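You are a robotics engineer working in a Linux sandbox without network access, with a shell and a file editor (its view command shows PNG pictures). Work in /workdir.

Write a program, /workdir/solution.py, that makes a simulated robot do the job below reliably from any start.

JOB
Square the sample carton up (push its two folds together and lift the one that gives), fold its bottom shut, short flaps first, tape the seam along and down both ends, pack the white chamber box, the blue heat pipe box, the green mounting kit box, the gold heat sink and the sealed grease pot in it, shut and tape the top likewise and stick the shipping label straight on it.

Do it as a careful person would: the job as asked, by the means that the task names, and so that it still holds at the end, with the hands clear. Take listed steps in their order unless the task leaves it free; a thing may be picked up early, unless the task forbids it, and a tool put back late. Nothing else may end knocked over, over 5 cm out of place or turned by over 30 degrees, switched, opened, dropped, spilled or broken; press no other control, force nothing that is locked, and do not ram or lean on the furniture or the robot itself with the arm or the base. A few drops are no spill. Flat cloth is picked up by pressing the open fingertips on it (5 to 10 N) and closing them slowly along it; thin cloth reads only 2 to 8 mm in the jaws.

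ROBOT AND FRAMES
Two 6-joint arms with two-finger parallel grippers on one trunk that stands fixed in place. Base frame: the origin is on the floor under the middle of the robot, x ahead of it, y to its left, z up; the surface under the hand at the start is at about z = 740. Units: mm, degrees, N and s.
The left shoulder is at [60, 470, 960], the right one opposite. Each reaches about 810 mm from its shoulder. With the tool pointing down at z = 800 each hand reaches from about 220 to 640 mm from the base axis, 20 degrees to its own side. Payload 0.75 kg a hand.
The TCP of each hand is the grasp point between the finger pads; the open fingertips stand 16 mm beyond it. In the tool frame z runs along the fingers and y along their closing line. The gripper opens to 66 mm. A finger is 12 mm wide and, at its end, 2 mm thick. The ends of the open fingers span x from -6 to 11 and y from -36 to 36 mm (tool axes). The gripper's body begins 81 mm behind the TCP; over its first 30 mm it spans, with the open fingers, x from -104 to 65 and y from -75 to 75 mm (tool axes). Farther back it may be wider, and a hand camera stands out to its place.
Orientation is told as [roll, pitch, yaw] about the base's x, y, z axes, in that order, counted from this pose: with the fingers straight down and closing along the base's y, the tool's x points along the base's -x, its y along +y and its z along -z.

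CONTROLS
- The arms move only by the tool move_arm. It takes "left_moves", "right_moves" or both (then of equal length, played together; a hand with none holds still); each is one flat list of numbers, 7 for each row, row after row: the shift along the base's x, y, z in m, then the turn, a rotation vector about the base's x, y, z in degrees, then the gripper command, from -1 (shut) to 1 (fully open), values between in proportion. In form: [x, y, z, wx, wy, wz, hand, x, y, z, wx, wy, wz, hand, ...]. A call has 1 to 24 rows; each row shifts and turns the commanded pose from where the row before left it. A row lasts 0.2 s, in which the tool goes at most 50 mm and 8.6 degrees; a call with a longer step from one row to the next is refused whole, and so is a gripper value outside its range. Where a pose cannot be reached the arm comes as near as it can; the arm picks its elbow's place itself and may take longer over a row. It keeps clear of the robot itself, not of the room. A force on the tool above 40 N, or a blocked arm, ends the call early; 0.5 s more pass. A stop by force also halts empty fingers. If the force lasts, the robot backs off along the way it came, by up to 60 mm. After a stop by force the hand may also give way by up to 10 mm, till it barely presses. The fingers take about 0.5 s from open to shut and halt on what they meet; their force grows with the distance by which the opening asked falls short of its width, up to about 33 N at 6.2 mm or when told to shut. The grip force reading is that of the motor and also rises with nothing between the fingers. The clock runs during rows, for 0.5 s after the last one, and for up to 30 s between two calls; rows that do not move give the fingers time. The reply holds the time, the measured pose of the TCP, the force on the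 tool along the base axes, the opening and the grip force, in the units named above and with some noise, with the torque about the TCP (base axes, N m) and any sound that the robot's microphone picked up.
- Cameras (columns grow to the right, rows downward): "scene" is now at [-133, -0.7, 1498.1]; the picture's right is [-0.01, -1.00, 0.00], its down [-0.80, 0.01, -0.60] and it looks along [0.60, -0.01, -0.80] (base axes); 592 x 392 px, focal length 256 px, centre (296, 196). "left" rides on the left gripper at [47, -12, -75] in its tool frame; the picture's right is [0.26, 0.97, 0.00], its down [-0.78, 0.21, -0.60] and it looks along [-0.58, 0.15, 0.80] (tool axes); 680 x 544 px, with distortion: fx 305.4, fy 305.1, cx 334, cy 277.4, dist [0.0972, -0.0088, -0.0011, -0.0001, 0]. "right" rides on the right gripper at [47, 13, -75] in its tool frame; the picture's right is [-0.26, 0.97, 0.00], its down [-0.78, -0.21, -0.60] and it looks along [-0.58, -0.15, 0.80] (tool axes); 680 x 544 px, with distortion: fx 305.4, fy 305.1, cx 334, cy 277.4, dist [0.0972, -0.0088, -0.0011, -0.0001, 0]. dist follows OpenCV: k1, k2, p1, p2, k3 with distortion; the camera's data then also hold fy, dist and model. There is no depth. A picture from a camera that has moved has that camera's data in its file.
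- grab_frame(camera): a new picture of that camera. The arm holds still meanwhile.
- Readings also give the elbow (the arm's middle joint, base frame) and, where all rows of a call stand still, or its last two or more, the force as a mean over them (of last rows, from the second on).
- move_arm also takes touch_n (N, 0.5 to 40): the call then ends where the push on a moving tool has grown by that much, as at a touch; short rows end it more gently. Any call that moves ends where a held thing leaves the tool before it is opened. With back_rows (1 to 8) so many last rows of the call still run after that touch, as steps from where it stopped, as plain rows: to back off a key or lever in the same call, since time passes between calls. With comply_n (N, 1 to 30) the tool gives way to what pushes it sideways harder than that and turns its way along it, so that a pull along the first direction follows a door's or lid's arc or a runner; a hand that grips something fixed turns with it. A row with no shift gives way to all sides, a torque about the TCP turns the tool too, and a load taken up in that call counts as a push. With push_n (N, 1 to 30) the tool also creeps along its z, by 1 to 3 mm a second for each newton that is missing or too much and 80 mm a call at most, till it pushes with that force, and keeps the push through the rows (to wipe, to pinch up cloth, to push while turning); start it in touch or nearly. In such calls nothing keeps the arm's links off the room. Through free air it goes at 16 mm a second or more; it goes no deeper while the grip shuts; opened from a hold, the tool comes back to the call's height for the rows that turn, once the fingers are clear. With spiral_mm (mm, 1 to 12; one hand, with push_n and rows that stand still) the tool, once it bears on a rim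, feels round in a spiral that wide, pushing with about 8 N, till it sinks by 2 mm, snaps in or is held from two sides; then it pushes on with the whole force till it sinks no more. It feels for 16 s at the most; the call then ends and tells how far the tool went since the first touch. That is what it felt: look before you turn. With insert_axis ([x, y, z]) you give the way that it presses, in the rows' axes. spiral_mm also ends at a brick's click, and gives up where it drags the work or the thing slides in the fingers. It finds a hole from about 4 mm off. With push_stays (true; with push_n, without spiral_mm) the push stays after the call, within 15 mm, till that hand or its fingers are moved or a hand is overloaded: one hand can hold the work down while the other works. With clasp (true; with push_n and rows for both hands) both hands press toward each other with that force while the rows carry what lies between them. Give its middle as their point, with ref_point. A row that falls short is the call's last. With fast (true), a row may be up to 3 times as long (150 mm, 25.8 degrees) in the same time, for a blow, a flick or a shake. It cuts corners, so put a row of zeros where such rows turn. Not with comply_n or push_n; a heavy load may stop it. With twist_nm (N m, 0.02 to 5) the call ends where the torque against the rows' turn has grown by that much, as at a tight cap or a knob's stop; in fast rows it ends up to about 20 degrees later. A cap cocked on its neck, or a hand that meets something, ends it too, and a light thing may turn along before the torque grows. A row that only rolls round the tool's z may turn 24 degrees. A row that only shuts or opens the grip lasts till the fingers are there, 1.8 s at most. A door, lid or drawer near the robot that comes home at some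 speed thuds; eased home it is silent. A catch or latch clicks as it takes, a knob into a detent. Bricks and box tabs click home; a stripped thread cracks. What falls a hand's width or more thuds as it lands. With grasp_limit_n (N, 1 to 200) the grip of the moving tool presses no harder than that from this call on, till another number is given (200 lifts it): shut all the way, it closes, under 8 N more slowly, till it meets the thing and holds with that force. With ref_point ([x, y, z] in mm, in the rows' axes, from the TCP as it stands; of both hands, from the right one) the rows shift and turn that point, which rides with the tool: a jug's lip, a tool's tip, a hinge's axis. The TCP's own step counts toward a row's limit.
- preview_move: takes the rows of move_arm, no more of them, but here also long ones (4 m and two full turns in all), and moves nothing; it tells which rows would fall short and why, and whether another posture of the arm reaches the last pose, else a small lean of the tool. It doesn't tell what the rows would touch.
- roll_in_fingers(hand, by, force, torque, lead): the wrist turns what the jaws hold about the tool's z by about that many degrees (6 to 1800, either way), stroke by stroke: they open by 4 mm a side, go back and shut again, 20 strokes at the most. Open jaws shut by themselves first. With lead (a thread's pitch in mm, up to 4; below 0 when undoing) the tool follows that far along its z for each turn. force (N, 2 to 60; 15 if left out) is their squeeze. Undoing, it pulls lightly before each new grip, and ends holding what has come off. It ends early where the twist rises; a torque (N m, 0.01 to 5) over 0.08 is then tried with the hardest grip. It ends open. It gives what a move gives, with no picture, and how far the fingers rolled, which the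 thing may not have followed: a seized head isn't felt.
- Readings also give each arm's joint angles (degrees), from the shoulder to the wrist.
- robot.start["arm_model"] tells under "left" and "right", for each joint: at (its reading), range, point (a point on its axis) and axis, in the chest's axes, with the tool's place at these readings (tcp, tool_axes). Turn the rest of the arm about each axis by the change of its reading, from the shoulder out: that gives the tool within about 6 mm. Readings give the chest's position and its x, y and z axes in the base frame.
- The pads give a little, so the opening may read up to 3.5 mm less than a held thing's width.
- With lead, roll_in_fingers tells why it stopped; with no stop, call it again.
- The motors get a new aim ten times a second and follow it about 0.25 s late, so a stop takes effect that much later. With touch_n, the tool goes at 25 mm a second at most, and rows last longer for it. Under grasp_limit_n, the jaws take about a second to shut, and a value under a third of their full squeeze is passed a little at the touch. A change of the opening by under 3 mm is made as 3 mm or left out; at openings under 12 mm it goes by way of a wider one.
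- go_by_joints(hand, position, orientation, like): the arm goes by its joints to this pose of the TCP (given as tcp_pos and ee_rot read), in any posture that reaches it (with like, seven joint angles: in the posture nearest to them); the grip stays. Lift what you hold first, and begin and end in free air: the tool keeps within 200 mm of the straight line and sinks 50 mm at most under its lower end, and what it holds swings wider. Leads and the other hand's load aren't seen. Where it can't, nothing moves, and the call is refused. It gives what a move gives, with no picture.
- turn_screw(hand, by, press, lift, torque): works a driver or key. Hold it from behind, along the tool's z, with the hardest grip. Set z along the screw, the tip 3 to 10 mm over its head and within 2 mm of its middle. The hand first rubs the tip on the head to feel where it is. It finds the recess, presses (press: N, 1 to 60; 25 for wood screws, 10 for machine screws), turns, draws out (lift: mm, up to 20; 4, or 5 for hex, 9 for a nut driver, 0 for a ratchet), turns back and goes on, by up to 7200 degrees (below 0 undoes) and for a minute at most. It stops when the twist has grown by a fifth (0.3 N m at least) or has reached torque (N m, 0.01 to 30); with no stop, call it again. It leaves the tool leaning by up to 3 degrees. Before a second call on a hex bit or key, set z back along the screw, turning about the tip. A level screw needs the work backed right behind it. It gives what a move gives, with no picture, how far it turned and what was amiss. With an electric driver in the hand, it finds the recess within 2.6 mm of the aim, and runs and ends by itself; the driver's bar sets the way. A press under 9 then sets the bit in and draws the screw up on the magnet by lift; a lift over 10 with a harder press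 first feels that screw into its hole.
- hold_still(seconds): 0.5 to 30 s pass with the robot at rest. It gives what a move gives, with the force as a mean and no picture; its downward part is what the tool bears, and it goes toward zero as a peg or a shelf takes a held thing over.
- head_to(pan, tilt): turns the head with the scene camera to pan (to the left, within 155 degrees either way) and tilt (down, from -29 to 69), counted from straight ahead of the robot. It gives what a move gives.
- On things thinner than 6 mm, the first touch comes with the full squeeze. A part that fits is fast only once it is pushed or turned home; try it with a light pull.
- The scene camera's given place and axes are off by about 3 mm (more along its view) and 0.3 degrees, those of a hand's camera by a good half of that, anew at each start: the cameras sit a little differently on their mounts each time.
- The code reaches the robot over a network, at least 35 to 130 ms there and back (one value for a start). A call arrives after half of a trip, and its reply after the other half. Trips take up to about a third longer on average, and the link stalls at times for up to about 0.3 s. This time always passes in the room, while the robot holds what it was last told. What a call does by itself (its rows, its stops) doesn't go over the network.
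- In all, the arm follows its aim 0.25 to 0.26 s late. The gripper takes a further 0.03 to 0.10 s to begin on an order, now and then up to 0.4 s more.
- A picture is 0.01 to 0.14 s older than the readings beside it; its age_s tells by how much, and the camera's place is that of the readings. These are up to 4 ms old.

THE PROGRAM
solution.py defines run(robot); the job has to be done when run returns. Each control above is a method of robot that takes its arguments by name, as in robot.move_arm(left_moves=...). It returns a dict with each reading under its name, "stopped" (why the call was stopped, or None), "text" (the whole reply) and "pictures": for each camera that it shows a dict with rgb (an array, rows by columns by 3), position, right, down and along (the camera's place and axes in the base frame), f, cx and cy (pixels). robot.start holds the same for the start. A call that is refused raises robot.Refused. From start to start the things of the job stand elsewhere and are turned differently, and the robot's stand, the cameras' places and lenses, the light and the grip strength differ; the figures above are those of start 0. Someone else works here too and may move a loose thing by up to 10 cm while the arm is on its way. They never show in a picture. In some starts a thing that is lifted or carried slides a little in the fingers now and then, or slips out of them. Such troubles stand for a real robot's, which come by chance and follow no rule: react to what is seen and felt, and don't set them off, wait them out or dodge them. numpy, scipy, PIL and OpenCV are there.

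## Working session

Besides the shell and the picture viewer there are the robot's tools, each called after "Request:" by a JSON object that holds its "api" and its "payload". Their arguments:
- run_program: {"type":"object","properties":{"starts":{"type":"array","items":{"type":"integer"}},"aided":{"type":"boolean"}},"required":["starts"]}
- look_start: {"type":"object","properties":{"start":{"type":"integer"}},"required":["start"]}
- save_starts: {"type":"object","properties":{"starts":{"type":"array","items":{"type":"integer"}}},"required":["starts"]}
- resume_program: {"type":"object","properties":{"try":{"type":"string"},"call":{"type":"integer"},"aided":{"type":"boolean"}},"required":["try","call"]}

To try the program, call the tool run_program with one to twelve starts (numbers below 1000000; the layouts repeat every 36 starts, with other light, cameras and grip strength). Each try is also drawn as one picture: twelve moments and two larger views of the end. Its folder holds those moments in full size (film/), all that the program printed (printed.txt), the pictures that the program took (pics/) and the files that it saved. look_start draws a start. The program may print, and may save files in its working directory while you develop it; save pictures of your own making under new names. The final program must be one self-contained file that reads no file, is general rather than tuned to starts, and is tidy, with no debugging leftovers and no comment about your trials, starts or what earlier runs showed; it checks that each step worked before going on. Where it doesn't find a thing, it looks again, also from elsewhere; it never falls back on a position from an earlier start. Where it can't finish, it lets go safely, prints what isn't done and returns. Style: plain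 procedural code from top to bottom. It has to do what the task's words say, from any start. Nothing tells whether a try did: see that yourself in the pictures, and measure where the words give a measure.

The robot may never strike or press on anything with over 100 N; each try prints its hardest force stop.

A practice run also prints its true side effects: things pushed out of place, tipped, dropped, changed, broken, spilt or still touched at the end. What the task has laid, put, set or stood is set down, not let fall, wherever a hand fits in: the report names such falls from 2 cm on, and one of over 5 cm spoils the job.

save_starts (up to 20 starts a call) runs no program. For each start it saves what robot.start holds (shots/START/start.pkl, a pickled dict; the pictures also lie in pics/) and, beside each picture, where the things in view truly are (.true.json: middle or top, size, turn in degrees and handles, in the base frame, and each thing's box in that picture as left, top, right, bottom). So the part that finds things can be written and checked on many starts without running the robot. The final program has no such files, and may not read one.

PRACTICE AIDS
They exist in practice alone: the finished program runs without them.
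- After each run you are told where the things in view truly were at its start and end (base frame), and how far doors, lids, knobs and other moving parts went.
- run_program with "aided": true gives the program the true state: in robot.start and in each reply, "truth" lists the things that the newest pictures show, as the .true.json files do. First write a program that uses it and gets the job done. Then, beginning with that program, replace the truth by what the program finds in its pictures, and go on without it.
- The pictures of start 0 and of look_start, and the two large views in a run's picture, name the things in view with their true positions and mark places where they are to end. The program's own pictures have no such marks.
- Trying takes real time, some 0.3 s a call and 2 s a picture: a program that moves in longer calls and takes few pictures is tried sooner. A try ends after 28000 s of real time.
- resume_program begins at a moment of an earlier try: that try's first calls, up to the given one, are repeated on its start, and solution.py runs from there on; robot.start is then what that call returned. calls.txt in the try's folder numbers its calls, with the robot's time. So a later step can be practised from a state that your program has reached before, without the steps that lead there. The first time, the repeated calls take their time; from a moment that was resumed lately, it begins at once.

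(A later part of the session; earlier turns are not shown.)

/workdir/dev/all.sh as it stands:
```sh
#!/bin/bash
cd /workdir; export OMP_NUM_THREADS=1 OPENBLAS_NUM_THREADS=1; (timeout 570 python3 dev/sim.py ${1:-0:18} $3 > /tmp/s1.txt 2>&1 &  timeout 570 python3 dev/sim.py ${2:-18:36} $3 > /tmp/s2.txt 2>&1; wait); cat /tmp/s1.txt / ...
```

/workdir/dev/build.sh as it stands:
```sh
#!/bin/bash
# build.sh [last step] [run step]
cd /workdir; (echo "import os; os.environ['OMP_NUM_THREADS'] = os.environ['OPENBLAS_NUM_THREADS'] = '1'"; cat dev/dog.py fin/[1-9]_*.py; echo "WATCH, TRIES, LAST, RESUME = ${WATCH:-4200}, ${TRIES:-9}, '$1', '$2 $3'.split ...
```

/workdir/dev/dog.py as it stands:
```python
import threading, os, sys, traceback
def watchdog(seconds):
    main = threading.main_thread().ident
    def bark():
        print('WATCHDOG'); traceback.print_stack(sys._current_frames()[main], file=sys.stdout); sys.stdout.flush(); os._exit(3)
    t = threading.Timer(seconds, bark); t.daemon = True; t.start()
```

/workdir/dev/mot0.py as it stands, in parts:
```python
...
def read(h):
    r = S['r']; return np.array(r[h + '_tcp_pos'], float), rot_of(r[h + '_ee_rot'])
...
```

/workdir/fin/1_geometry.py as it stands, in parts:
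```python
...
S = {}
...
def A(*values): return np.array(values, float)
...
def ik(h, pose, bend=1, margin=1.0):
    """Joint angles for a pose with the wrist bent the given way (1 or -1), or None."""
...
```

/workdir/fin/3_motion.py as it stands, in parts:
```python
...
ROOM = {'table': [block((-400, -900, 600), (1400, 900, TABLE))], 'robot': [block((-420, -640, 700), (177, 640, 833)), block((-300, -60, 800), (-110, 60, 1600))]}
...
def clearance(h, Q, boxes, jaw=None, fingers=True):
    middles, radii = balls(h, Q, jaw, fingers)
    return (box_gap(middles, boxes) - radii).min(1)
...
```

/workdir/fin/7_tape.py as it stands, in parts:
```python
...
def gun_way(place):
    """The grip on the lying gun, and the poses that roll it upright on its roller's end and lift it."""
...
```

```bash
cd /workdir; cat fin/7_tape.py
```

```text
ROLLER, STRIP, GRIP, CORNER = A(141, -52, 0), A(120, -10, 0), A(-47, -17, -4), A(141, -63, -29)
GUN_BALLS = A(*[(x, -17, 0, 15) for x in (-140, -115, -90, -65)], *[(*p, 30) for p in ring(33, 8, 0, 30)[::4]], (100, -30, 0, 30), (128, -42, 0, 29))
GUN_HELD = A(GRIP[0], GRIP[2], -10, 0)
def carry_gun(x, kg=0.35):
    middle, R = gun_in_tool(x); S['gun held'] = x
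    carry('right', middle, kg, np.column_stack([middle + GUN_BALLS[:, :3] @ R.T, GUN_BALLS[:, 3]]))
def holding(p, R, x=None):
    """The pose of the hand that puts the held gun at p, R."""
    middle, axes = gun_in_tool(S['gun held'] if x is None else x); tool = R @ axes.T
    return p - tool @ middle, tool, 0
def gun_way(place):
    """The grip on the lying gun, and the poses that roll it upright on its roller's end and lift it."""
    p, R = solid('gun', *place)[:2]; p = p + R @ S['gun amiss']
    def grip(roll): return p + R @ GRIP, R @ Rx(roll) @ gun_in_tool(GUN_HELD)[1].T, 50
    def suits(roll): return all(q is not None and q[3] < 0 for q in (ik('right', backed(grip(roll), by), -1, 3) for by in (0, 70)))
    def rolled(by, up=0): return holding(p + R @ CORNER - R @ Rx(by) @ CORNER + up * A(0, 0.45, 1), Rz(-up / 7) @ R @ Rx(by), GUN_HELD)
    roll = next(filter(suits, range(4, 30, 2)), None)
    need(roll is not None, 'the tape gun cannot be reached')
    return grip(roll), [rolled(by) for by in np.linspace(roll, 66, 9)], [rolled(66, up) for up in (10, 30, 60, 100, 140)]
def take_gun():
    know(['gun']); before = S['places']['gun']; grip, _, _ = gun_way(before)
    travel(right=(ik('right', backed(grip, 70), -1), 50)); close_look('right', 'gun'); place = S['places']['gun']
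    need(np.all(np.abs(wrap(place - before)) < 25), 'the tape gun has been moved')
    grip, rolling, lifting = gun_way(place); settle('right'); go(step=15, wait=1, right=grip); jaws(right=0); forget('gun')
    need(abs(width('right') - 21.8) < 4, 'the grip missed the tape gun')
    S['squeeze'], S['handle'] = np.clip(S['reply']['right_finger_force'], 18, 33), width('right')
    if np.linalg.norm(S['gun home'][:2] - place[:2]) > 45: S['gun home'] = place
    carry_gun(GUN_HELD, 0.1); track(14, right=rolling); carry_gun(GUN_HELD); track(25, right=lifting); measure_gun()
def measure_gun():
    """Sees how the gun hangs in the fingers, and learns from that where to take it next time."""
    x, miss = find_held_gun(look('right'), A(-52, -6, -4, 0), A(8, 4, 10, 0.2))
    if miss < 0.3: S['gun amiss'] = np.clip(S['gun amiss'] + A(0.4 * (-53 - x[0]), 0, 0.6 * (-7 - x[1])), -6, 6)
    need(miss < 0.3 and -21 < x[1] < -1 and x[2] < 9 and width('right') > 17, 'the tape gun is not well in the fingers')
    carry_gun(x)
def roller_at(q, held):
    """Where the roller is at these joint angles: along the seam, beside it and over the carton's top."""
    p, R = fk('right', q); middle, axes = gun_in_tool(held)
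    return (p + R @ (middle + axes @ ROLLER) - S['carton'][0]) @ S['carton'][1] - TOP * UP
def sight_roller(cock=0, swing=4.5):
    """The gun swings and cocks in the fingers as it works. Notes how it hangs by now, and tells where its roller is.

    cock is the twist that is expected, swing the most that the gun can have swung since it was last seen."""
    guess = S['gun held'] + A(0, 0, 0, cock); x, miss = find_held_gun(look('right'), guess, A(2, 0.5, 6, 10))
    x[2] = np.clip(x[2], guess[2] - swing, guess[2] + swing)
    if miss < 0.3: carry_gun(A(*x[:3], 0))
    return roller_at(joints('right'), x if miss < 0.3 else guess)
def roller_lag(): return roller_at(joints('right'), S['gun held']) - roller_at(S['goal']['right'], S['gun held'])
def cocked():
    """By how many degrees the gun is wedged askew in the fingers, which that pushes apart."""
    return np.clip(3.8 * (width('right') - S['handle']), 0, 18)
def centre_roller():
    """The loaded hand is not quite where it is read. Sees from the head how far that puts the tape to the side, and allows for it.

    Tells how far beside the seam the roller is now."""
    held = S['gun held'] + A(0, 0, 0, cocked()); p, R = fk('right', joints('right')); middle, axes = gun_in_tool(held)
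    off, clear = find_strip(look('scene'), p + R @ (middle + axes @ STRIP), S['carton'][1][:, 1])
    if clear > 0.55: S['stray'] = off + 1.5
    S['aside'] = -S['stray']
    return roller_at(joints('right'), held)[1] + S['stray']
def put_gun():
    grip, rolling, lifting = gun_way(S['gun home'])
    travel(right=(solve('right', lifting[-1]), 0)); track(25, right=lifting[::-1]); carry_gun(S['gun held'], 0.1); track(14, right=rolling[::-1] + [shifted(grip, 2 * UP, 0)])
    carry('right'); S['gun held'] = None; jaws(right=38); go(step=20, right=backed(grip, 70, 38)); note('gun', S['gun home'])
def gun_at(x, z, rise, wind=0):
    """The hand that puts the roller at x of the carton and z over its top, with the handle raised by rise from the way of the stroke.

    With wind the hand turns on by that angle, so that the gun, which gives in the fingers, presses its roller like a spring."""
    p, R, _ = S['carton']; gun = R @ A((0, 1, 0), (0, 0, -1), (-1, 0, 0)) @ Rz(90 - rise)
    place, tool, jaw = holding(p + R @ A(x, S['aside'], TOP + z) - gun @ ROLLER, gun)
    return place, turn_by(wind * R[:, 1]) @ tool, jaw
def wind_for(rise):
    """The wind that presses the roller on an end of the carton with about 5 N; the weaker the grip, the more it takes."""
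    torque = 0.28 * abs(cos(rise + 10)) + 1.06 * sin(rise + 10)
    return 500 * torque / S['squeeze'] - 4
def twist():
    """The torque of the carton on the gun, about the hand's axis; it is negative where the roller is pushed back."""
    R = goal('right')[1]; weight = np.cross(R @ S['load']['right'][0] / 1000, -3.9 * UP)
    return float(R[:, 2] @ (A(*S['reply']['right_ft_torque']) - weight))
def roll(states): track(11, right=[gun_at(*state) for state in states])
def roll_until(states, found):
    """Goes on state by state till found says so, and tells the roller's x and z."""
    for state in states:
        roll([state] * 2)
        if found(): return state[:2]
    raise Trouble('the roller did not find the end of the carton')
def up_far_end():
    """Presses the roller on the far end and rolls the tape up till it springs over the edge. Tells its x and z there."""
    def room(rise): return clearance('right', [solve('right', gun_at(END + 36, z, rise)) for z in (-66, -10)], obstacles('carton', 'table')).min()
    rise = next((rise for rise in (128, 124, 120, 116, 112) if room(rise) > 8), 108); wind = wind_for(rise)
    travel(right=(solve('right', gun_at(END + 40, -20, rise - 6)), 0)); sight_roller(swing=8); centre_roller()
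    roll([(END + 36, z, rise) for z in (-30, -67, -62, -62, -62)]); settle('right')
    x, low = roll_until([(END + 22 - by, -64 + 0.55 * by, rise) for by in range(0, 56, 4)], lambda: twist() < -0.3)
    roll([(x, low - 0.3 * wind, rise, wind / 2)]); most = wind + 4
    for z in np.interp(range(7), (1, 6), (low - 0.6 * wind, -10)):
        roll([(x, z, rise, wind)] * 2)
        if twist() > -0.66: wind = min(wind + 2, most)
    _, z = roll_until([(x, z, rise, wind) for z in range(-5, 68, 4)], lambda: twist() > -0.25)
    roll([(x - 6, z + 12, rise - 4, wind)])
    return x, z
def onto_top(x, z):
    """Sets the roller down on the seam, just inside the far edge, and lands it anew till it bears there.

    Tells how much higher than it is read the top has turned out to be."""
    x -= 20; sink = 0
    for z in z + A(22, 28, 34, 34, 34):
        roll([(x, z, 110, cocked())] * 2); sight_roller(cocked(), 10); centre_roller(); wind = cocked()
        landing = ((x, z - 2, 108), (x, z / 2, 105), (x - 1, sink, 102), (x - 4, sink - 5, 98))
        roll([(*state, wind) for state in landing] + [(min(85, x - 8), sink - 6, 92, 0.65 * wind)] * 2)
        if twist() < -0.45: roll([(x + 6, 0, 104), (x + 6, z + 6, 108)]); x -= 10; continue
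        light = roller_lag()[2] < 11.5 and twist() < 0.14 and sink > -10; sight_roller(swing=8)
        if abs(centre_roller()) < 12 and not light: return sink
        sink -= 6 * light; roll([(85, z, 96, 0.65 * wind)])
    raise Trouble('the roller did not get onto the seam')
def along_top(sink, slack):
    """Rolls the tape along the seam and off its end. The lower the handle, the more the gun gives, so the deeper it is led."""
    def state(x):
        rise = np.interp(x, (-END, -70, 85), (38, 54, 92))
        return x, sink + np.interp(rise, (38, 45, 60, 80), (-16, -15, -13, -7)), rise, 0.6 * slack
    roll([state(x) for x in np.linspace(72, -20, 10)]); sight_roller(slack); roll([state(x) for x in np.linspace(-30, -END, 10)])
    free = -0.25 if twist() > -0.7 else -0.36
    return roll_until([state(-END - x) for x in range(5, 70, 4)], lambda: twist() > free)
def down_near_end(x, z, slack):
    """Brings the roller back against the near end, rolls down it, and tips the gun till its blade cuts."""
    def lowest(x, z):
        """The least rise that the robot's platform allows; the lower the handle, the less the gun is pried in the fingers."""
        return next(rise for rise in range(15, 60) if gun_at(x, z, rise)[0][2] > 924)
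    def pressed(z, rise): return x, z, rise, 3 - wind_for(rise)
    def meets(): return twist() > 0.33 or roller_lag()[0] < -5.5
    S['aside'] = 2 - S['stray'] / 2; roll([(x, z, 28), (x, z + 2, lowest(x, z + 2))]); sight_roller(-3)
    x, z = roll_until([(x + by, z + 2 + 0.6 * by, lowest(x + by, z + 2 + 0.6 * by)) for by in range(6, 60, 4)], meets)
    z -= 0.3 * wind_for(25); roll([pressed(z, lowest(x, z))] * 2); deepest = z - 52
    for _ in range(5):
        down = np.clip(sight_roller(-wind_for(25))[2] + 50, 0, min(16, z - deepest))
        roll([pressed(z, lowest(x, z)) for z in z - down * A(0, 0.5, 1, 1)]); z -= down
        if down < 6: break
    for rise in range(lowest(x, z) + 6, 76, 6):
        z -= 1.2; roll([pressed(z, rise)] * 2)
        if S['sounds'][-1:] == ['snap']: break
    roll([(*state, -slack) for state in ((x - 8, z - 5, rise), (x - 18, z - 2, 46), (x - 22, z + 10, 44), (x - 26, z + 35, 44), (x - 34, 30, 44))])
def lay_tape():
    """The left hand holds the flaps down, first across the seam and then beside it, while the right draws the gun along."""
    p, R, _ = S['carton']; slack = wind_for(128) - 8; S['stray'], S['aside'] = 8, -8
    def across(z): return at_tip(p + R @ A(-75, 0, TOP + z), leaning(-R[:, 0], 25), 66, 8)
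    def beside(z, y=60): return at_tip(p + R @ A(0, y, TOP + z), leaning(R[:, 1], 42), 66, 8)
    reach(left=[across(75)]); go(step=12, wait=1, left=across(-16)); note_carton(S['carton'], (90, 90), (90, 90))
    sink = onto_top(*up_far_end())
    go(step=15, left=across(25)); go(left=beside(25)); go(step=12, wait=1, left=beside(-20, 69))
    down_near_end(*along_top(sink, slack), slack); go(step=15, left=beside(10)); go(left=beside(60)); park('left')
def tape_shows(cam, spots):
    """By how much the seam is more orange than the card beside it, at these (x, z) of the carton."""
    p, R, _ = S['carton']; points = p + A(*[[(x, y, z) for y in range(-60, 61, 5)] for x, z in spots]) @ R.T
    share = np.median(sample(cam['share'], project(cam, points)), axis=0)
    return float(np.median(share[10:15]) - np.median(np.append(share[:5], share[-5:])))
def tape_gaps(posture):
    """The stretches of the seam on which no tape is seen."""
    see_carton(posture, 90, 90); p, R, _ = S['carton']; scene = look('scene')
    far = view('right', p + R @ A(250, -110, 150), p + R @ A(END, 0, 20)) or view('right', p + R @ A(200, -150, 190), p + R @ A(END, 0, 20))
    spots = [('the top', scene, [(x + d, TOP + 2) for d in (-4, 0, 4)]) for x in range(-110, 111, 20)]
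    for name, cams, x in (('the far end', far, END + 2), ('the near end', [scene], -END - 2)):
        spots += [(name, cam, [(x, TOP - z + d) for d in (-3, 0, 3)]) for z in (15, 31, 50) for cam in cams]
    return sorted({name for name, cam, where in spots if tape_shows(cam, where) < 0.07})
def tape_seam(posture):
    see_carton(posture, (52, 90), 90); take_gun(); lay_tape(); put_gun(); gaps = tape_gaps(posture)
    need(not gaps, 'tape is lacking on ' + ' and '.join(gaps)); need(S['sounds'][-1:] == ['snap'], 'the tape was not cut')
def tape_bottom(): tape_seam(standing)
def tape_top(): tape_seam(upright)
```

```bash
cd /workdir; cat fin/3_motion.py; cat dev/wrap.py
```

```text
PARKED = {h: A(SIDE[h] * 20, -25, 115, 0, 75, SIDE[h] * 20) for h in HANDS}
HAND_BALLS = A(*[(x, y, -96, 19) for x in (-11, 11) for y in (-62, -31, 0, 31, 62)], (-86, 0, -113, 27), (-60, 0, -112, 22), (-35, 0, -112, 20), (47, -10, -90, 21), (47, 10, -90, 21), (0, 0, -130, 37), (0, 0, -165, 37), (0, 0, -200, 37))
FINGER_BALLS = A((2.5, 2, 10, 6.5), (2.5, 4, -2, 8), (2.5, 6, -16, 10), (2.5, 8, -34, 13), (2.5, 12, -57, 18))
ROOM = {'table': [block((-400, -900, 600), (1400, 900, TABLE))], 'robot': [block((-420, -640, 700), (177, 640, 833)), block((-300, -60, 800), (-110, 60, 1600))]}
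def mirrored(h): return A(SIDE[h], 1, 1, SIDE[h], 1, SIDE[h])
def read_joints(h): return np.delete(A(*S['reply'][h + '_joint angles']), 2) * mirrored(h)
def joints(h): return read_joints(h) + S['offset'][h]
def width(h): return float(S['reply'][h + '_width'])
def push(h): return float(S['reply'][h + '_force'][2])
def goal(h): return fk(h, S['goal'][h])
def lag(h):
    """How far the hand is from where it was sent."""
    read = A(*S['reply'][h + '_tcp_pos'])
    return read + fk(h, joints(h))[0] - fk(h, read_joints(h))[0] - goal(h)[0]
def carry(h, middle=A(0, 0, 0), kg=0, balls=np.zeros((0, 4))):
    """Notes what a hand holds, in the tool's frame; with only h, that it is empty."""
    S['load'][h], S['held'][h] = (middle, kg), balls
def aim_for(h, q, way):
    """The pose to command so that the soft joints come to rest at q after turning the given way."""
    p, R, at, axes = chain(h, q); base, elbow, wrist = at[::2]; torque = np.zeros(6); load, kg = S['load'][h]
    masses = ((2, (base + elbow) / 2, 0.8), (3, elbow + 0.35 * (wrist - elbow), 0.32), (4, elbow + 0.85 * (wrist - elbow), 0.42), (6, p - R @ A(-10, 0, 125), 0.85), (6, p + R @ load, kg))
    for n, middle, mass in masses: torque[:n] += (np.cross((middle - at[:n]) / 1000, -9.81 * mass * UP) * axes[:n]).sum(1)
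    sag = A(0, 0.177, 0.05, 0.17, 0.5, 0) * torque; friction = A(0.22, 0.68 + 0.074 * abs(torque[1]), 0.52, 0.3, 0.3, 0.22)
    p, R = fk(h, q - S['offset'][h] - sag + way * friction)
    return p + S['trim'][h], R
def take_stock(h):
    """After a stop the command lies about where the arm is."""
    S['goal'][h], S['way'][h], S['trim'][h] = joints(h), np.zeros(6), np.zeros(3)
    S['aim'][h] = aim_for(h, S['goal'][h], 0); S['unsure'].add(h)
def jump(h, q):
    """Goes by the joints, also into the wrist's other posture, and so knows the command exactly."""
    S['trim'][h] = np.zeros(3); way = np.sign(q - S['goal'][h]); p, R = aim_for(h, q, way)
    like = np.insert((q - S['offset'][h]) * mirrored(h), 2, 0)
    S['reply'] = S['robot'].go_by_joints(hand=h, position=p.tolist(), orientation=rpy_of(R).tolist(), like=like.tolist())
    S['goal'][h], S['way'][h], S['aim'][h] = q, way, (p, R); S['unsure'].discard(h)
    if S['reply']['stopped']: take_stock(h); raise Trouble(S['reply']['stopped'])
def send(paths, pace):
    """Plays paths of (joint angles, jaw opening), at most pace mm a row. Tells at which entry it was stopped, or None."""
    rows = {h: [] for h in paths}; entry = []
    for i in range(max(len(path) for path in paths.values())):
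        steps = {}
        for h, path in paths.items():
            q, jaw = path[min(i, len(path) - 1)]; change = q - S['goal'][h]
            S['way'][h] = np.where(np.abs(change) > 0.03, np.sign(change), S['way'][h]); S['goal'][h] = q
            if jaw is not None: S['jaw'][h] = jaw
            old, new = S['aim'][h], aim_for(h, q, S['way'][h]); S['aim'][h] = new
            steps[h] = new[0] - old[0], turn_of(new[1] @ old[1].T)
        parts = int(max(max(np.linalg.norm(shift) / pace, np.linalg.norm(turn) / min(8.55, pace / 2.5)) for shift, turn in steps.values())) + 1
        for h, (shift, turn) in steps.items(): rows[h] += [[*shift / parts / 1000, *turn / parts, np.clip(S['jaw'][h] / 33 - 1, -1, 1)]] * parts
        entry += [i] * parts
    for first in range(0, len(entry), 24):
        S['reply'] = S['robot'].move_arm(**{h + '_moves': [float(v) for row in rows[h][first:first + 24] for v in row] for h in rows})
        S['sounds'] += re.findall(r'\b(rip|snap)\b', S['reply']['text'])
        if S['reply']['stopped'] or 'out of reach' in S['reply']['text']:
            for h in HANDS if S['reply']['stopped'] or 'other arm' in S['reply']['text'] else paths: take_stock(h)
            row = re.search(r'row (\d+)', S['reply']['stopped'] or '')
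            return entry[min(first + (int(row[1]) - 1 if row else 23), len(entry) - 1)]
    return None
def play(paths, pace=49.5):
    """Plays the paths. A stop, which the joints' friction alone can cause, slackens both arms; then they go on once more, slowly."""
    both = {h: paths.get(h, [(S['goal'][h], None)]) for h in HANDS}; stop = send(paths, pace)
    if stop is not None and not ('left the tool' in S['reply']['text'] and any(len(S['held'][h]) for h in paths)):
        stop = send({h: path[min(stop, len(path) - 1):] for h, path in both.items()}, min(pace, 9))
    need(stop is None, S['reply']['stopped'] or 'a pose was out of reach')
def solve(h, pose):
    q = ik(h, pose, np.sign(S['goal'][h][4]))
    need(q is not None, f'the {h} hand cannot reach {np.round(pose[0])}')
    return q
def track(pace=49.5, **ways):
    """Leads the hands through their poses. A pose is (place, axes, jaw opening or None)."""
    paths = {h: [(solve(h, pose), pose[2]) for pose in poses] for h, poses in ways.items()}
    for h, path in paths.items():
        need(np.abs(np.diff([S['goal'][h]] + [q for q, _ in path], axis=0)).max() < 50, f'the {h} wrist would have to turn over')
    play(paths, pace)
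def line(a, b, n): return [(a[0] + (b[0] - a[0]) * t, turn_by(turn_of(b[1] @ a[1].T) * t) @ a[1], b[2]) for t in np.arange(1, n + 1) / n]
def rows_for(a, b, step): return int(max(np.linalg.norm(b[0] - a[0]) / step, np.linalg.norm(turn_of(b[1] @ a[1].T)) / min(8, step / 3))) + 1
def dense(poses, step=30): return poses[:1] + [pose for a, b in zip(poses, poses[1:]) for pose in line(a, b, rows_for(a, b, step))]
def go(step=40, wait=0, **goals):
    """Leads the hands straight to their poses."""
    n = max(rows_for(goal(h), pose, step) for h, pose in goals.items())
    track(**{h: line(goal(h), pose, n) + [pose] * wait for h, pose in goals.items()})
def jaws(wait=4, **openings): play({h: [(S['goal'][h], opening)] * wait for h, opening in openings.items()})
def rest(seconds): S['reply'] = S['robot'].hold_still(seconds=seconds)
def settle(*hands):
    """In free air: trims the command by most of what the hand has missed its goal by."""
    for h in hands: S['trim'][h] = np.clip(S['trim'][h] - 0.8 * lag(h), -8, 8)
def shifted(pose, by, jaw=None): return pose[0] + by, pose[1], pose[2] if jaw is None and len(pose) > 2 else jaw
def backed(pose, by, jaw=None): return shifted(pose, -by * pose[1][:, 2], jaw)
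def at_tip(tip, R, jaw, x=2.5, y=0):
    """The pose that puts the point (x, y) of the fingertips' end at tip."""
    return tip - R @ A(x, y, 16), R, jaw
def leaning(out, tilt):
    """The axes of a hand that points down and leans towards out, its wide side uppermost."""
    return frame(-out * sin(tilt) - UP * cos(tilt), x=out - 0.1 * UP)
def pressing(h, tip, bearing=False, spin=0):
    """The pose that puts the shut fingers' end on tip; bearing, it lies as much deeper as the arm gives under a light press."""
    inward = (shoulder(h) - tip) * A(1, 1, 0); far = np.linalg.norm(inward); depth = bearing * (1.5 + (far / 220) ** 2)
    return at_tip(tip - depth * UP, leaning(unit(inward), np.interp(far, (250, 450, 600, 760), (-10, 5, 22, 50))) @ Rz(spin), 0, 8)
def touch(**poses):
    """Lowers the hands from just above their poses till they meet something. Tells for each how far above its pose that is."""
    height = dict.fromkeys(poses, 8); free = list(poses)
    go(step=7, wait=1, **{h: shifted(poses[h], height[h] * UP) for h in free}); loose = {h: (min(lag(h)[2], 2), push(h)) for h in poses}
    for _ in range(8):
        for h in free: height[h] -= 3
        go(wait=1, **{h: shifted(poses[h], height[h] * UP) for h in free}); free = [h for h in free if lag(h)[2] < loose[h][0] + 2 and push(h) < loose[h][1] + 16]
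        if not free: return {h: height[h] + lag(h)[2] for h in poses}
    raise Trouble('the fingers met nothing')
def land(depth, *hands):
    """Lowers the hands, by depth at most, till what they hold stands on something. Tells how far they were sent."""
    def borne(): return np.mean([lag(h)[2] + push(h) / 4 for h in hands])
    start = {h: goal(h) for h in hands}; loose = borne(); down = 0
    while down < depth and borne() < loose + 4:
        down += 3
        if send({h: [(solve(h, shifted(start[h], -down * UP)), None)] * 2 for h in hands}, 10) is not None: break
    return down
def turns(axis, degrees):
    M = np.zeros((len(degrees), 3, 3)); i, j = (axis + 1) % 3, (axis + 2) % 3
    M[:, axis, axis] = 1; M[:, i, i] = M[:, j, j] = cos(degrees); M[:, j, i] = sin(degrees); M[:, i, j] = -sin(degrees)
    return M
def balls(h, Q, jaw=None, fingers=True):
    """Balls that cover the arm and what it holds, for each row of joint angles: their middles and radii."""
    Q = np.atleast_2d(Q); finger = FINGER_BALLS + A(0, (S['jaw'][h] if jaw is None else jaw) / 2, 0, 0)
    R2 = turns(2, Q[:, 0]) @ turns(1, Q[:, 1]); R3 = R2 @ turns(1, Q[:, 2]); R6 = R3 @ turns(2, Q[:, 3]) @ turns(1, Q[:, 4]) @ turns(2, Q[:, 5])
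    elbow = shoulder(h) + R2 @ A(59.55, 0, 300); wrist = elbow + 300 * R3[:, :, 2]
    own = np.vstack([HAND_BALLS] + [finger, finger * A(1, -1, 1, 1), S['held'][h]] * fingers)
    hand = wrist[:, None] + (own[:, :3] + 199.7 * UP) @ R6.transpose(0, 2, 1)
    arm = [elbow + (wrist - elbow) * t for t in np.linspace(0, 0.86, 7)] + [shoulder(h) + (elbow - shoulder(h)) * t for t in (0.4, 0.6, 0.8)]
    return np.concatenate([hand, np.stack(arm, 1)], 1), np.append(own[:, 3], [34] * 10)
def arms_gap(one, two): return (np.linalg.norm(one[0][:, :, None] - two[0][:, None], axis=-1) - one[1][:, None] - two[1]).min((1, 2))
def obstacles(*but): return [box for name, boxes in {**ROOM, **S['things']}.items() if name not in but for box in boxes]
def clearance(h, Q, boxes, jaw=None, fingers=True):
    middles, radii = balls(h, Q, jaw, fingers)
    return (box_gap(middles, boxes) - radii).min(1)
def route(h, end, beside, jaw):
    """Corners of a short way by the joints that keeps clear of all things and of the other arm at the angles beside."""
    start = S['goal'][h]; boxes = obstacles(); rival = balls(other(h), beside); dice = np.random.default_rng(1); weight = A(1, 1.2, 0.8, 0.4, 0.5, 0.3)
    def gaps(Q): return np.minimum(clearance(h, Q, boxes, jaw), arms_gap(balls(h, Q, jaw), rival) - 10)
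    tight = np.minimum(gaps([start, end]) - 2, 25)
    def free(a, b):
        Q = np.linspace(a, b, int(np.abs(b - a) @ weight / 2.5) + 3)
        wanted = np.minimum(*(np.minimum(25, gap + 0.8 * np.abs(Q - q) @ weight) for gap, q in zip(tight, (start, end))))
        return np.all(gaps(Q) >= wanted)
    if free(start, end): return [start, end]
    trees = [[[start]], [[end]]]
    for n in range(900):
        mine, theirs = trees[n % 2], trees[1 - n % 2]; root = mine[dice.integers(len(mine)) if n > 60 else 0]
        stray = A(SIDE[h] * -8, -22, 0, 0, 0, 0) + dice.normal(size=6) * A(16, 14, 20, 18, 18, 18)
        via = root[-1] + (theirs[0][0] - root[-1]) * dice.uniform(0, 0.7) * (n % 6 < 4) + min(1, 0.25 + n / 80) * stray * (1 if n % 6 < 4 else 0.3)
        via = np.clip(via, (-120, -70, 30, -170, -100, -170), (120, 65, 150, 170, 118, 170)); via[4] = np.sign(root[-1][4]) * max(22, abs(via[4]))
        if not free(root[-1], via): continue
        mine.append(root + [via])
        for mate in sorted(theirs, key=lambda way: np.abs(way[-1] - via) @ weight + 30 * len(way))[:3]:
            if free(via, mate[-1]): return (mine[-1] + mate[::-1])[::-1 if n % 2 else 1]
    raise Trouble(f'the {h} hand finds no free way')
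def route_path(h, end, jaw, beside):
    """The route as a path whose entries are about one row apart."""
    stops = route(h, end, beside, max(S['jaw'][h], jaw or 0)); path = []; S['trim'][h] = np.zeros(3)
    for a, b in zip(stops, stops[1:]):
        poses = [fk(h, q) for q in np.linspace(a, b, 7)]
        rows = max(max(np.linalg.norm(u[0] - v[0]) / 45, np.linalg.norm(turn_of(u[1] @ v[1].T)) / 7.8) for u, v in zip(poses, poses[1:]))
        path += [(q, jaw) for q in np.linspace(a, b, int(max(6 * rows, np.abs(b - a).max() / 12)) + 2)[1:]]
    return path + path[-1:]
def joint_paths(goals):
    """Paths on which both hands can go to their goals at the same time, or None."""
    if len(goals) < 2 or any(q[4] * S['goal'][h][4] <= 0 for h, (q, _) in goals.items()): return None
    paths = {h: route_path(h, *goals[h], PARKED[other(h)]) for h in HANDS}; rows = range(max(len(path) for path in paths.values()))
    gap = arms_gap(*(balls(h, [path[min(i, len(path) - 1)][0] for i in rows]) for h, path in paths.items()))
    return paths if gap.min() >= min(30, gap[0] - 2, gap[-1] - 2) else None
def travel_alone(h, end, jaw):
    path = route_path(h, end, jaw, S['goal'][other(h)]); bend = A(*[q[4] for q, _ in path]) * np.sign(S['goal'][h][4])
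    if bend[-1] < 0:
        first, last = np.argmax(bend < 10), np.argmax(bend < max(-12, bend[-1] + 0.01))
        if first: play({h: path[:first]})
        jump(h, path[last][0]); path = path[last:]
    play({h: path})
def travel(**goals):
    """Brings the hands through free air to their goals, given as (joint angles, jaw opening)."""
    def gap(h): return arms_gap(balls(h, goals[h][0]), balls(other(h), S['goal'][other(h)]))[0]
    paths = joint_paths(goals)
    if paths: play(paths)
    else:
        for h in sorted(goals, key=gap, reverse=True): travel_alone(h, *goals[h])
    for h in sorted(S['unsure'].intersection(goals)): jump(h, goals[h][0])
def park(*hands):
    away = [h for h in hands if np.abs(S['goal'][h] - PARKED[h]).max() > 4]
    if away: travel(**{h: (PARKED[h], None if len(S['held'][h]) else 66) for h in away})
    for h in sorted(S['unsure'].intersection(hands)): jump(h, PARKED[h])
def plan(h, poses):
    """Joint angles for all poses, in one posture of the wrist, and how many degrees of room they leave."""
    best = (None, -9)
    for bend in (1, -1):
        Q = [ik(h, pose, bend) for pose in poses]
        if any(q is None for q in Q) or np.abs(np.diff(Q, axis=0)).max(initial=0) > 90: continue
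        Q = np.array(Q); room = min((Q - LIMITS[:, 0]).min(), (LIMITS[:, 1] - Q).min(), np.abs(Q[:, 4]).min() - 8, Q[:, 2].min() - 25)
        if best[1] < min(room, 3): best = Q, room
    return best
def reach(**ways):
    """Brings each hand to the first of its poses, in a posture of the wrist that suits all of them."""
    plans = {h: plan(h, poses)[0] for h, poses in ways.items()}
    for h, Q in plans.items(): need(Q is not None, f'the {h} hand cannot follow its way from {np.round(ways[h][0][0])}')
    travel(**{h: (Q[0], ways[h][0][2]) for h, Q in plans.items()}); settle(*ways)
# ---- development wrapper ----
import pickle, time, glob
cv2.setNumThreads(1)
CALLS = []; LOG = open('log.txt', 'w'); T = {}; SEEN = {}; D = {'call0': 0}
FULL = {'white': 'white chamber box', 'blue': 'blue heat pipe box', 'green': 'green mounting kit box', 'gold': 'gold heat sink', 'pot': 'sealed grease pot', 'label': 'shipping label', 'gun': 'red tape gun', 'stuck label': 'shipping label'}
def fmt(v):
    if isinstance(v, (np.ndarray, list, tuple)): return '[' + ' '.join(fmt(x) for x in v) + ']'
    if isinstance(v, (float, np.floating)): return f'{v:.2f}'.rstrip('0').rstrip('.') if abs(v) < 3 else f'{v:.0f}'
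    return str(v)
def log(*a): print(len(CALLS) + D['call0'], *[fmt(v) for v in a], file=LOG, flush=True)
def ints(v): return np.round(v).astype(int)
def caller(): return '<'.join([f.name for f in traceback.extract_stack() if f.name not in ('call', 'caller', 'send', 'play', 'track', 'go', 'succeeds', 'run', '<module>', 'run_all', 'step', 'spied', '<lambda>')][:-4:-1])
class Spy:
    def __init__(s, robot): s.r = robot; s.start = robot.start; s.Refused = robot.Refused
    def __getattr__(s, name):
        def call(**kw):
            try: r = getattr(s.r, name)(**kw)
            except s.Refused as e: log('REFUSED', name, str(e)[:200], caller()); raise
            for t in r.get('truth', []):
                n = t['name']; old = T.get(n)
                if old and n in FULL.values() and n != FULL['gun'] and n != FULL['label'] and not any(len(S['held'][h]) or S['jaw'][h] < 5 for h in HANDS) and np.linalg.norm(A(*old['centre']) - t['centre']) > 12 and SEEN[n] == len(CALLS) - 1: log('JUMPED', n, old['centre'], t['centre'], caller())
                T[n] = t; SEEN[n] = len(CALLS)
            CALLS.append((name, kw, {k: v for k, v in r.items() if k not in ('pictures',)}, pickle.loads(pickle.dumps({k: S.get(k) for k in ('aim', 'goal', 'offset', 'fix', 'gun held', 'carton')})), caller()))
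            if r['stopped']: log('STOP', r['stopped'][:75], caller())
            extra = [l for l in r['text'].splitlines() if not any(l.startswith(k) for k in ('time_s', 'left_', 'right_', 'chest', 'head pan', 'left joints', 'right joints', 'taken', 'stops so far'))]
            if extra and not r['stopped'] and not all(set(l.replace(',', '').split()) <= {'heard:', 'rip'} for l in extra): log('TEXT', ' | '.join(extra)[:160], caller())
            return r
        return call
def live(n): return T[n] if SEEN.get(n) == len(CALLS) - 1 else None
def spy(name, after):
    f = globals()[name]
    def spied(*a, **k):
        r = f(*a, **k)
        try: after(r, *a, **k)
        except Exception as e: log('spy failed', name, repr(e))
        return r
    globals()[name] = spied
def flaps(end): return [T.get(f'sample carton {w} {end} flap', {}).get('now') for w in ('front', 'back', 'left', 'right')]
def carton_error():
    c = live('sample carton'); p, R, angle = S['carton']
    if not c: return ''
    return fmt(ints(p + R @ carton_boards(angle)[0][0] - c['centre'] if R[2, 2] < 0.5 else min((p + s * R[:, 1] * WIDE / 2 - c['centre'] for s in (-1, 1)), key=np.linalg.norm))) + f" {wrap(yaw_of(R) - c['yaw'], 180):.0f}"
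def after_locate(r, cams, name, hide, near=None, *a):
    t = T.get(FULL[name]); period = 360 if name in ('gun', 'label') else 180
    if near is not None or r[1] > 0.5: log('see' if near is not None else 'seek', name, len(cams), ints(r[0]), r[1], *(['err', ints([*(r[0][:2] - t['centre'][:2]), wrap(r[0][2] - t['yaw'], period)])] if t else []))
spy('locate', after_locate)
spy('find_carton', lambda r, *a: r[1] > 0.55 or log('fit', ints(r[0]), r[1]) if not D.update(share=r[1]) else 0)
spy('see_carton', lambda r, *a, **k: log('carton', ints([*S['carton'][0][:2], yaw_of(S['carton'][1]), S['carton'][2]]), ints(r), D['share'], 'err', carton_error(), flaps('top' if S['carton'][0][2] < 800 and S['carton'][1][2, 2] > 0.5 else 'bottom') if T else ''))
spy('calibrate', lambda r, *a: log('cal', S['offset']['left'].round(1), S['offset']['right'].round(1), 'err', carton_error()))
spy('find_held_gun', lambda r, *a: log('held', r[0].round(1), r[1], width('right'), gun_error(r[0])))
def gun_error(x):
    g = live(FULL['gun'])
    if not g: return ''
    p, R = fk('right', joints('right')); d = p + R @ gun_in_tool(x)[0] - g['centre']
    return 'err(e a z) ' + fmt(ints(S['carton'][1].T @ d))
spy('find_strip', lambda r, *a: D.update(strip=r))
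def true_side():
    g, c = T.get(FULL['gun']), T.get('sample carton'); p, R, _ = S['carton']
    if not g or not c: return ''
    u = R.T @ (A(*g['handles'][0]) - g['centre']); cc = min((A(*c['centre']) + j * 86 * R[:, 1] for j in (-1, 1)), key=lambda v: np.linalg.norm(v - p))
    return f"true {(A(*g['centre']) - cc) @ R[:, 1] - 1.5 * u[1]:.0f} moved {(cc - p) @ R[:, 1]:.0f}"
spy('centre_roller', lambda r: log('centre', 'off', int(D['strip'][0]), D['strip'][1], 'side', round(r), true_side(), 'cock', round(cocked())))
spy('tape_shows', lambda r, *a: D.setdefault('tape', []).append(int(100 * r)))
spy('onto_top', lambda r, *a: log('landed', r, ints(A(*a))))
spy('tape_gaps', lambda r, *a: log('tape', D.pop('tape'), r))
def after_put(r, name, h, turn, lean, target, carton=None):
    t = T.get(FULL[name]); log('put', name, h, lean, ints(target[0]), *(['err', ints(t['centre'] - target[0]), ints(wrap(t['yaw'] - yaw_of(target[1]), 180)), t['tilt']] if t and live(FULL[name]) else []))
spy('move_good', after_put)
spy('touch', lambda r, **k: log('touch', [round(float(v), 1) for v in r.values()]))
spy('lay_tape', lambda r: log('laid', ''.join(s[0] for s in S['sounds']), width('right')) or S['sounds'].__delitem__(slice(0, -1)))
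spy('land', lambda r, *a: log('land', r, [lag(h)[2] for h in a[1:]], [S['reply'][h + '_force'][2] for h in a[1:]]))
spy('strayed', lambda r, *a: r and log('STRAYED', sorted(S['doubted'])))
spy('draw_nearer', lambda r, name: log('drew', name, T.get(FULL[name], {}).get('centre')))
spy('label_plan', lambda r: log('label plan', ints(r[0][0]), ints(yaw_of(r[0][1])), ints(r[3]), ints(r[4])))
def checkpoint(name):
    n = len(CALLS) + D['call0']; pickle.dump(({k: v for k, v in S.items() if k != 'robot'}, n, T), open(f'ck_{name}.pkl', 'wb')); pickle.dump(CALLS, open('calls.pkl', 'wb'))
    log('==', name, float(S['reply']['time_s']), f'cpu {time.process_time():.0f}')
def succeeds(step, tries):
    checkpoint(step.__name__)
    for _ in range(min(tries, TRIES)):
        try:
            step(); return True
        except (Trouble, S['robot'].Refused) as trouble: log('TROUBLE', trouble, '@', '<'.join(f.name for f in traceback.extract_tb(trouble.__traceback__)[::-1] if f.name not in ('need', 'spied', 'succeeds')))
        try: let_go()
        except (Trouble, S['robot'].Refused) as trouble: log('LETGO', trouble)
    return False
def run(robot):
    watchdog(WATCH); robot = Spy(robot); first = 0
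    try:
        if RESUME:
            state, D['call0'], truth = pickle.load(open(f'/workdir/runs/{RESUME[0]}/ck_{RESUME[1]}.pkl', 'rb')); S.update({'doubted': set()}); S.update(state, robot=robot); T.update(truth); SEEN.update({n: -9 for n in T}); first = [s[0].__name__ for s in STEPS].index(RESUME[1])
        else: begin(robot)
        for step, tries, _ in STEPS[first:]:
            if not succeeds(step, tries): return log('GAVE UP')
            if step.__name__ == LAST: return checkpoint('last')
        park(*HANDS); log('DONE', float(S['reply']['time_s']), f'cpu {time.process_time():.0f}')
    except Exception: log('CRASH', traceback.format_exc()[-900:])
    finally: pickle.dump(CALLS, open('calls.pkl', 'wb'))
```

```bash
cd /workdir; sed -i 's/^def centre_roller(a): .*/def centre_roller(): S["stray"]=7; S["aside"]=-7; return 0/' dev/sim.py; cat fin/9_run.py; cat fin/8_label.py; dev/all.sh 0,1,13,25 18,19,23,31
```

```text
def begin(robot):
    S.update(robot=robot, reply=robot.start, things={'leaflet': []}, places={}, packed=[], unsure=set(), doubted=set(), aloft=False, pan=0, sounds=[])
    S.update({key: {} for key in ('aim', 'goal', 'way', 'trim', 'load', 'held')}); S['gun held'] = S['way back'] = None; S['gun amiss'] = np.zeros(3)
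    S.update(offset={h: np.zeros(6) for h in HANDS}, fix={name: np.zeros(6) for name in HANDS + ('scene',)}, jaw={h: 66.0 for h in HANDS})
    for h in HANDS: carry(h); take_stock(h)
    S['reply'] = robot.head_to(pan=0, tilt=52)
def let_go():
    """Sets down whatever the hands still hold, opens them and draws them clear."""
    if S['gun held'] is not None and width('right') > 15:
        for h in ('right', 'left'): draw_back(h, 40 * UP)
        park('left'); put_gun()
    if S['way back'] and width(S['way back'][0]) > 15:
        h, way = S['way back']; draw_back(h, 60 * UP); travel(**{h: (solve(h, way[0]), 0)}); set_down(h, way, 66)
    if S['aloft']: land(min(goal(h)[0][2] for h in HANDS) - TABLE - 60, *HANDS)
    S['aloft'] = False; S['gun held'] = S['way back'] = None
    for h in HANDS:
        carry(h); jaws(**{h: min(66, max(S['jaw'][h], width(h) + 14))})
    for h in HANDS: draw_back(h, 15 * UP - 45 * goal(h)[1][:, 2])
    park(*HANDS)
def draw_back(h, by):
    if np.abs(S['goal'][h] - PARKED[h]).max() > 4 and ik(h, shifted(goal(h), by), np.sign(S['goal'][h][4])) is not None: go(step=12, **{h: shifted(goal(h), by)})
STEPS = ((survey, 3, 'finding the things'), (clear_table, 10, 'clearing the table'), (square_up, 8, 'squaring the carton up'), (stand_up, 2, 'standing it bottom upward'), (fold_short, 2, 'folding the short bottom flaps'), (steer, 3, 'turning it for the tape'), (fold_long, 2, 'folding the long bottom flaps'), (tape_bottom, 6, 'taping the bottom'), (turn_over, 2, 'turning the carton over'), (fold_out, 2, 'opening its top'), (pack, 12, 'packing the goods'), (shut_top, 2, 'shutting the top'), (tape_top, 6, 'taping the top'), (stick_label, 3, 'sticking the label on'))
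def succeeds(step, tries):
    """Does a step; after a failure it lets go and begins it anew."""
    for _ in range(tries):
        try:
            step(); return True
        except (Trouble, S['robot'].Refused) as trouble: print(f'{step.__name__}: {trouble}')
        try: let_go()
        except (Trouble, S['robot'].Refused) as trouble: print(f'letting go: {trouble}')
    return False
def run(robot):
    begin(robot)
    for n, (step, tries, _) in enumerate(STEPS):
        if not succeeds(step, tries):
            print('Not done: ' + '; '.join(words for _, _, words in STEPS[n:]) + '.'); return
    park(*HANDS); print('The carton is packed, taped and labelled.')
def label_hand(label, turn, side, pitch, shift, jaw):
    """The hand whose fingers, one above the other, pinch the label's near end."""
    p, R = label; axes = R @ Rx(-pitch) @ Rz(turn)
    return at_tip(p + R @ (A(np.clip(0.6 * turn, -25, 25), -45, 0) + shift), frame(axes[:, 1], x=side * axes[:, 0]), jaw)
def peel_way(label, turn, side, pitch):
    """The poses that pinch the label and draw it off its feeder."""
    back = Rz(turn) @ A(0, -1, 0)
    way = [label_hand(label, turn, side, pitch, shift, 26) for shift in (45 * back + 10 * UP, 30 * back, 0)]
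    return way + [label_hand(label, turn, side, pitch, A(0, -y, z), 0) for y, z in ((8, 1), (25, 4), (50, 12), (70, 35), (80, 90))]
def lay_way(target, turn, side, pitch):
    """The poses that set the label's drooping end down, swing its held end down after it, and slip out from under it."""
    back = Rz(turn) @ A(0, -1, 0); slope = 15 + 0.9 * pitch
    def swung(slope, up=0): return label_hand(target, turn, side, pitch, A(0, 100 * (1 - cos(slope)), 100 * sin(slope) + up), 0)
    way = [swung(slope, 50), swung(slope, 15)] + [swung(angle) for angle in np.linspace(slope - 2, 7.5, 4)]
    return way + [label_hand(target, turn, side, pitch, by * back + (z + 0.01 * by * (pitch - 10)) * UP, 12) for by, z in ((0, 13), (15, 12), (35, 12), (60, 18), (70, 70))]
def label_plan():
    """The pinch that leaves the arm most room: the label's target, both ways, and the joint angles at which they begin."""
    x, y, yaw = S['places']['label']; label = A(x, y, TABLE + 75), Rz(yaw); p, R, _ = S['carton']; best = (-20,)
    def freest(ways, cost):
        options = [(-99,)]
        for pitch, way in ways.items():
            Q, room = plan('right', way)
            if Q is None: continue
            gap = min(clearance('right', Q, obstacles('label'), 26, False).min(), clearance('right', Q, obstacles('label', 'carton'), 26).min())
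            options.append((min(room + 4, gap - 3, 12) - cost * pitch - 3 * (Q[0, 4] < 0), way, Q[0]))
        return max(options, key=lambda option: option[0])
    for turn in (-60, -50, -40, -30, -20, -10, 10, 20, 30, 40, 50):
        target = p + R @ A(0, -41, TOP), R @ Rz(-90 * np.sign(turn))
        for side in (1, -1):
            take = freest({pitch: peel_way(label, turn, side, pitch) for pitch in (14, 20, 26, 32, 40, 48)}, 0.1)
            lay = freest({pitch: lay_way(target, turn, side, pitch) for pitch in (10, 20, 30, 38)}, 0.2)
            score = take[0] + lay[0] - 0.03 * abs(turn + 40)
            if score > best[0]: best = score, target, take[1], lay[1], take[2], lay[2]
    need(len(best) > 1, 'the label cannot be reached')
    return best[1:]
def peel(way):
    """Pinches the label and draws it off. Fingers that catch the feeder's lip with it let go and pinch farther out."""
    for back in (0, 6, 11):
        by = Rz(S['places']['label'][2]) @ A(0, -back, 0); track(10, right=[shifted(way[0], by)] * 2); jaws(right=0)
        if width('right') < 3: return track(12, right=[shifted(pose, by) for pose in way[1:]])
        jaws(right=26)
    raise Trouble('the fingers did not get hold of the label')
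def label_shows():
    """How well the left hand's camera sees a label lying on the carton's right long flap."""
    p, R, _ = S['carton']; middle = p + R @ A(0, -41, TOP + 2); cams = [overview()] + view('left', middle + A(0, 70, 250), middle)
    return locate(cams, 'stuck label', [], middle, 45, middle[2])[1]
def stick_label():
    see_carton(upright, 90, 90); know(['label']); x, y, _ = S['places']['label']
    if view('right', (x - 110, y - 30, TABLE + 290), (x, y, TABLE + 75)): close_look('right', 'label')
    target, take, lay, over_feeder, over_carton = label_plan(); a = S['carton'][1][:, 1]
    def thumb(y, z, x=0): return at_tip(target[0] + target[1] @ A(x, y, z) - 0.2 * min(z, 0) * a, leaning(a, 30), 0, 8)
    def dab(y, x=0): return [thumb(y, z, x) for z in (14, -11, -11, 14)]
    travel(right=(over_feeder, 26)); settle('right'); track(15, right=take[1:2] * 2); settle('right'); peel(take[2:]); carry('right', balls=A((0, 0, 45, 35), (0, 0, 85, 50)))
    travel(right=(over_carton, 0)); carry('right'); settle('right'); track(15, right=lay[1:2] * 2); settle('right'); track(8, right=lay[2:6] + lay[5:6])
    reach(left=[thumb(42, 50)]); track(12, left=dab(42) + dab(20) + dab(0)[:3])
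    track(8, right=lay[6:7] * 2 + lay[7:9]); track(20, right=lay[9:])
    spots = [(-20, 0), (-36, 0)] + [(y, x) for y in (-49, 49) for x in (-24, 0, 24)]
    track(12, left=[thumb(0, 14)] + [pose for spot in spots for pose in dab(*spot)] + [thumb(49, 60, 24)])
    need(label_shows() > 1.2, 'the label is not seen on the carton')
0 t860 wh bl whL-5 goL10 grDRAW[ 551. -125.] grR-15 poL15 blL-20 lab(t-60 p22/10) {land:l-carton: -8, roll:r-robot: -5} 
1 t895 whL15[335,470] bl po go grR-25[565,-205] whL5 goL10 grR-15 poL10 blL0 lab(t-40 p11/10) {roll:r-robot: -5} 
13 t847 po grL-5[410,395] whDRAW[319. 366.] .. lab(t10 p47/38) {land:l-carton: -8, roll:r-robot: -5} 
25 t833 bl wh .. lab(t-30 p12/10) {roll:r-robot: -5} 
18 t879 wh bl po grL-20[510,395] .. lab(t-40 p11/10) {roll:r-robot: -5} 
19 t847 bl wh whL-5 goL10 grR-15 poL10 blL0 lab(t-40 p11/10) {land:l-carton: -8, roll:r-robot: -5} 
23 t878 wh bl gr goL40[285,270] .. lab(t-40 p35/10) {land:l-blue: 1, set_down:l-blue: 1, roll:r-robot: -5} 
31 t853 go bl whL5 goL10 grDRAW[578. 172.] grL5 poL10 blL0 lab(t-40 p35/10) {roll:r-robot: -5} 
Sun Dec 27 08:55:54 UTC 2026
```

```bash
cd /workdir; cat > /tmp/g.py <<'E'
exec(open('/workdir/dev/fv.py').read())
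S.clear(); S.update({'gun amiss':np.zeros(3),'jaw':{'right':22,'left':66},'held':{'right':np.zeros((0,4))},'things':{}})
for x in (359,369,419,469,479):
  for y in (-321,-431,-541):
    for yaw in (10,):
        try:
            g,ro,li=gun_way(A(x,y,yaw))
            Q=[ik('right',p,-1) for p in [g]+ro+li]
            if any(q is None for q in Q): print(x,y,'none',[q is None for q in Q]); continue
            Q=np.array(Q); c=clearance('right',Q,ROOM['table'],22); c2=clearance('right',Q,ROOM['robot'],22)
            print(x,y,'q3',Q[:,2].min().round(),Q[:,2].max().round(),'q5',Q[:,4].max().round(),Q[:,4].min().round(),'q4',Q[:,3].min().round(),Q[:,3].max().round(),'tab',c.min().round(),c.argmin(),'rob',c2.min().round(),'step',np.abs(np.diff(Q,axis=0)).max().round())
        except Trouble as e: print(x,y,e)
E
python3 /tmp/g.py; TRIES=6 WATCH=3300 dev/build.sh
```

```text
359 -321 q3 120.0 138.0 q5 -40.0 -80.0 q4 -168.0 -110.0 tab 7.0 0 rob 69.0 step 14.0
359 -431 q3 109.0 133.0 q5 -41.0 -89.0 q4 -169.0 -126.0 tab 6.0 0 rob 70.0 step 11.0
359 -541 q3 91.0 124.0 q5 -51.0 -102.0 q4 -170.0 -138.0 tab 5.0 0 rob 70.0 step 9.0
369 -321 q3 117.0 136.0 q5 -41.0 -81.0 q4 -169.0 -110.0 tab 7.0 0 rob 77.0 step 13.0
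369 -431 q3 107.0 131.0 q5 -42.0 -90.0 q4 -169.0 -126.0 tab 6.0 0 rob 78.0 step 10.0
369 -541 q3 89.0 122.0 q5 -52.0 -103.0 q4 -170.0 -137.0 tab 5.0 0 rob 78.0 step 9.0
419 -321 q3 106.0 125.0 q5 -47.0 -85.0 q4 -170.0 -110.0 tab 7.0 0 rob 121.0 step 12.0
419 -431 q3 95.0 119.0 q5 -47.0 -95.0 q4 -170.0 -123.0 tab 6.0 0 rob 122.0 step 9.0
419 -541 none [False, False, False, False, False, False, False, False, False, True, True, True, False, False, False]
469 -321 q3 93.0 113.0 q5 -53.0 -89.0 q4 -169.0 -111.0 tab 7.0 0 rob 153.0 step 10.0
469 -431 q3 82.0 107.0 q5 -54.0 -100.0 q4 -171.0 -121.0 tab 6.0 0 rob 144.0 step 9.0
469 -541 none [False, False, False, False, False, False, False, False, True, True, True, True, True, False, False]
479 -321 q3 90.0 111.0 q5 -54.0 -90.0 q4 -170.0 -111.0 tab 7.0 0 rob 151.0 step 9.0
479 -431 q3 79.0 105.0 q5 -56.0 -101.0 q4 -169.0 -121.0 tab 6.0 0 rob 142.0 step 9.0
479 -541 none [False, False, False, False, False, False, False, False, True, True, True, True, True, True, False]
```

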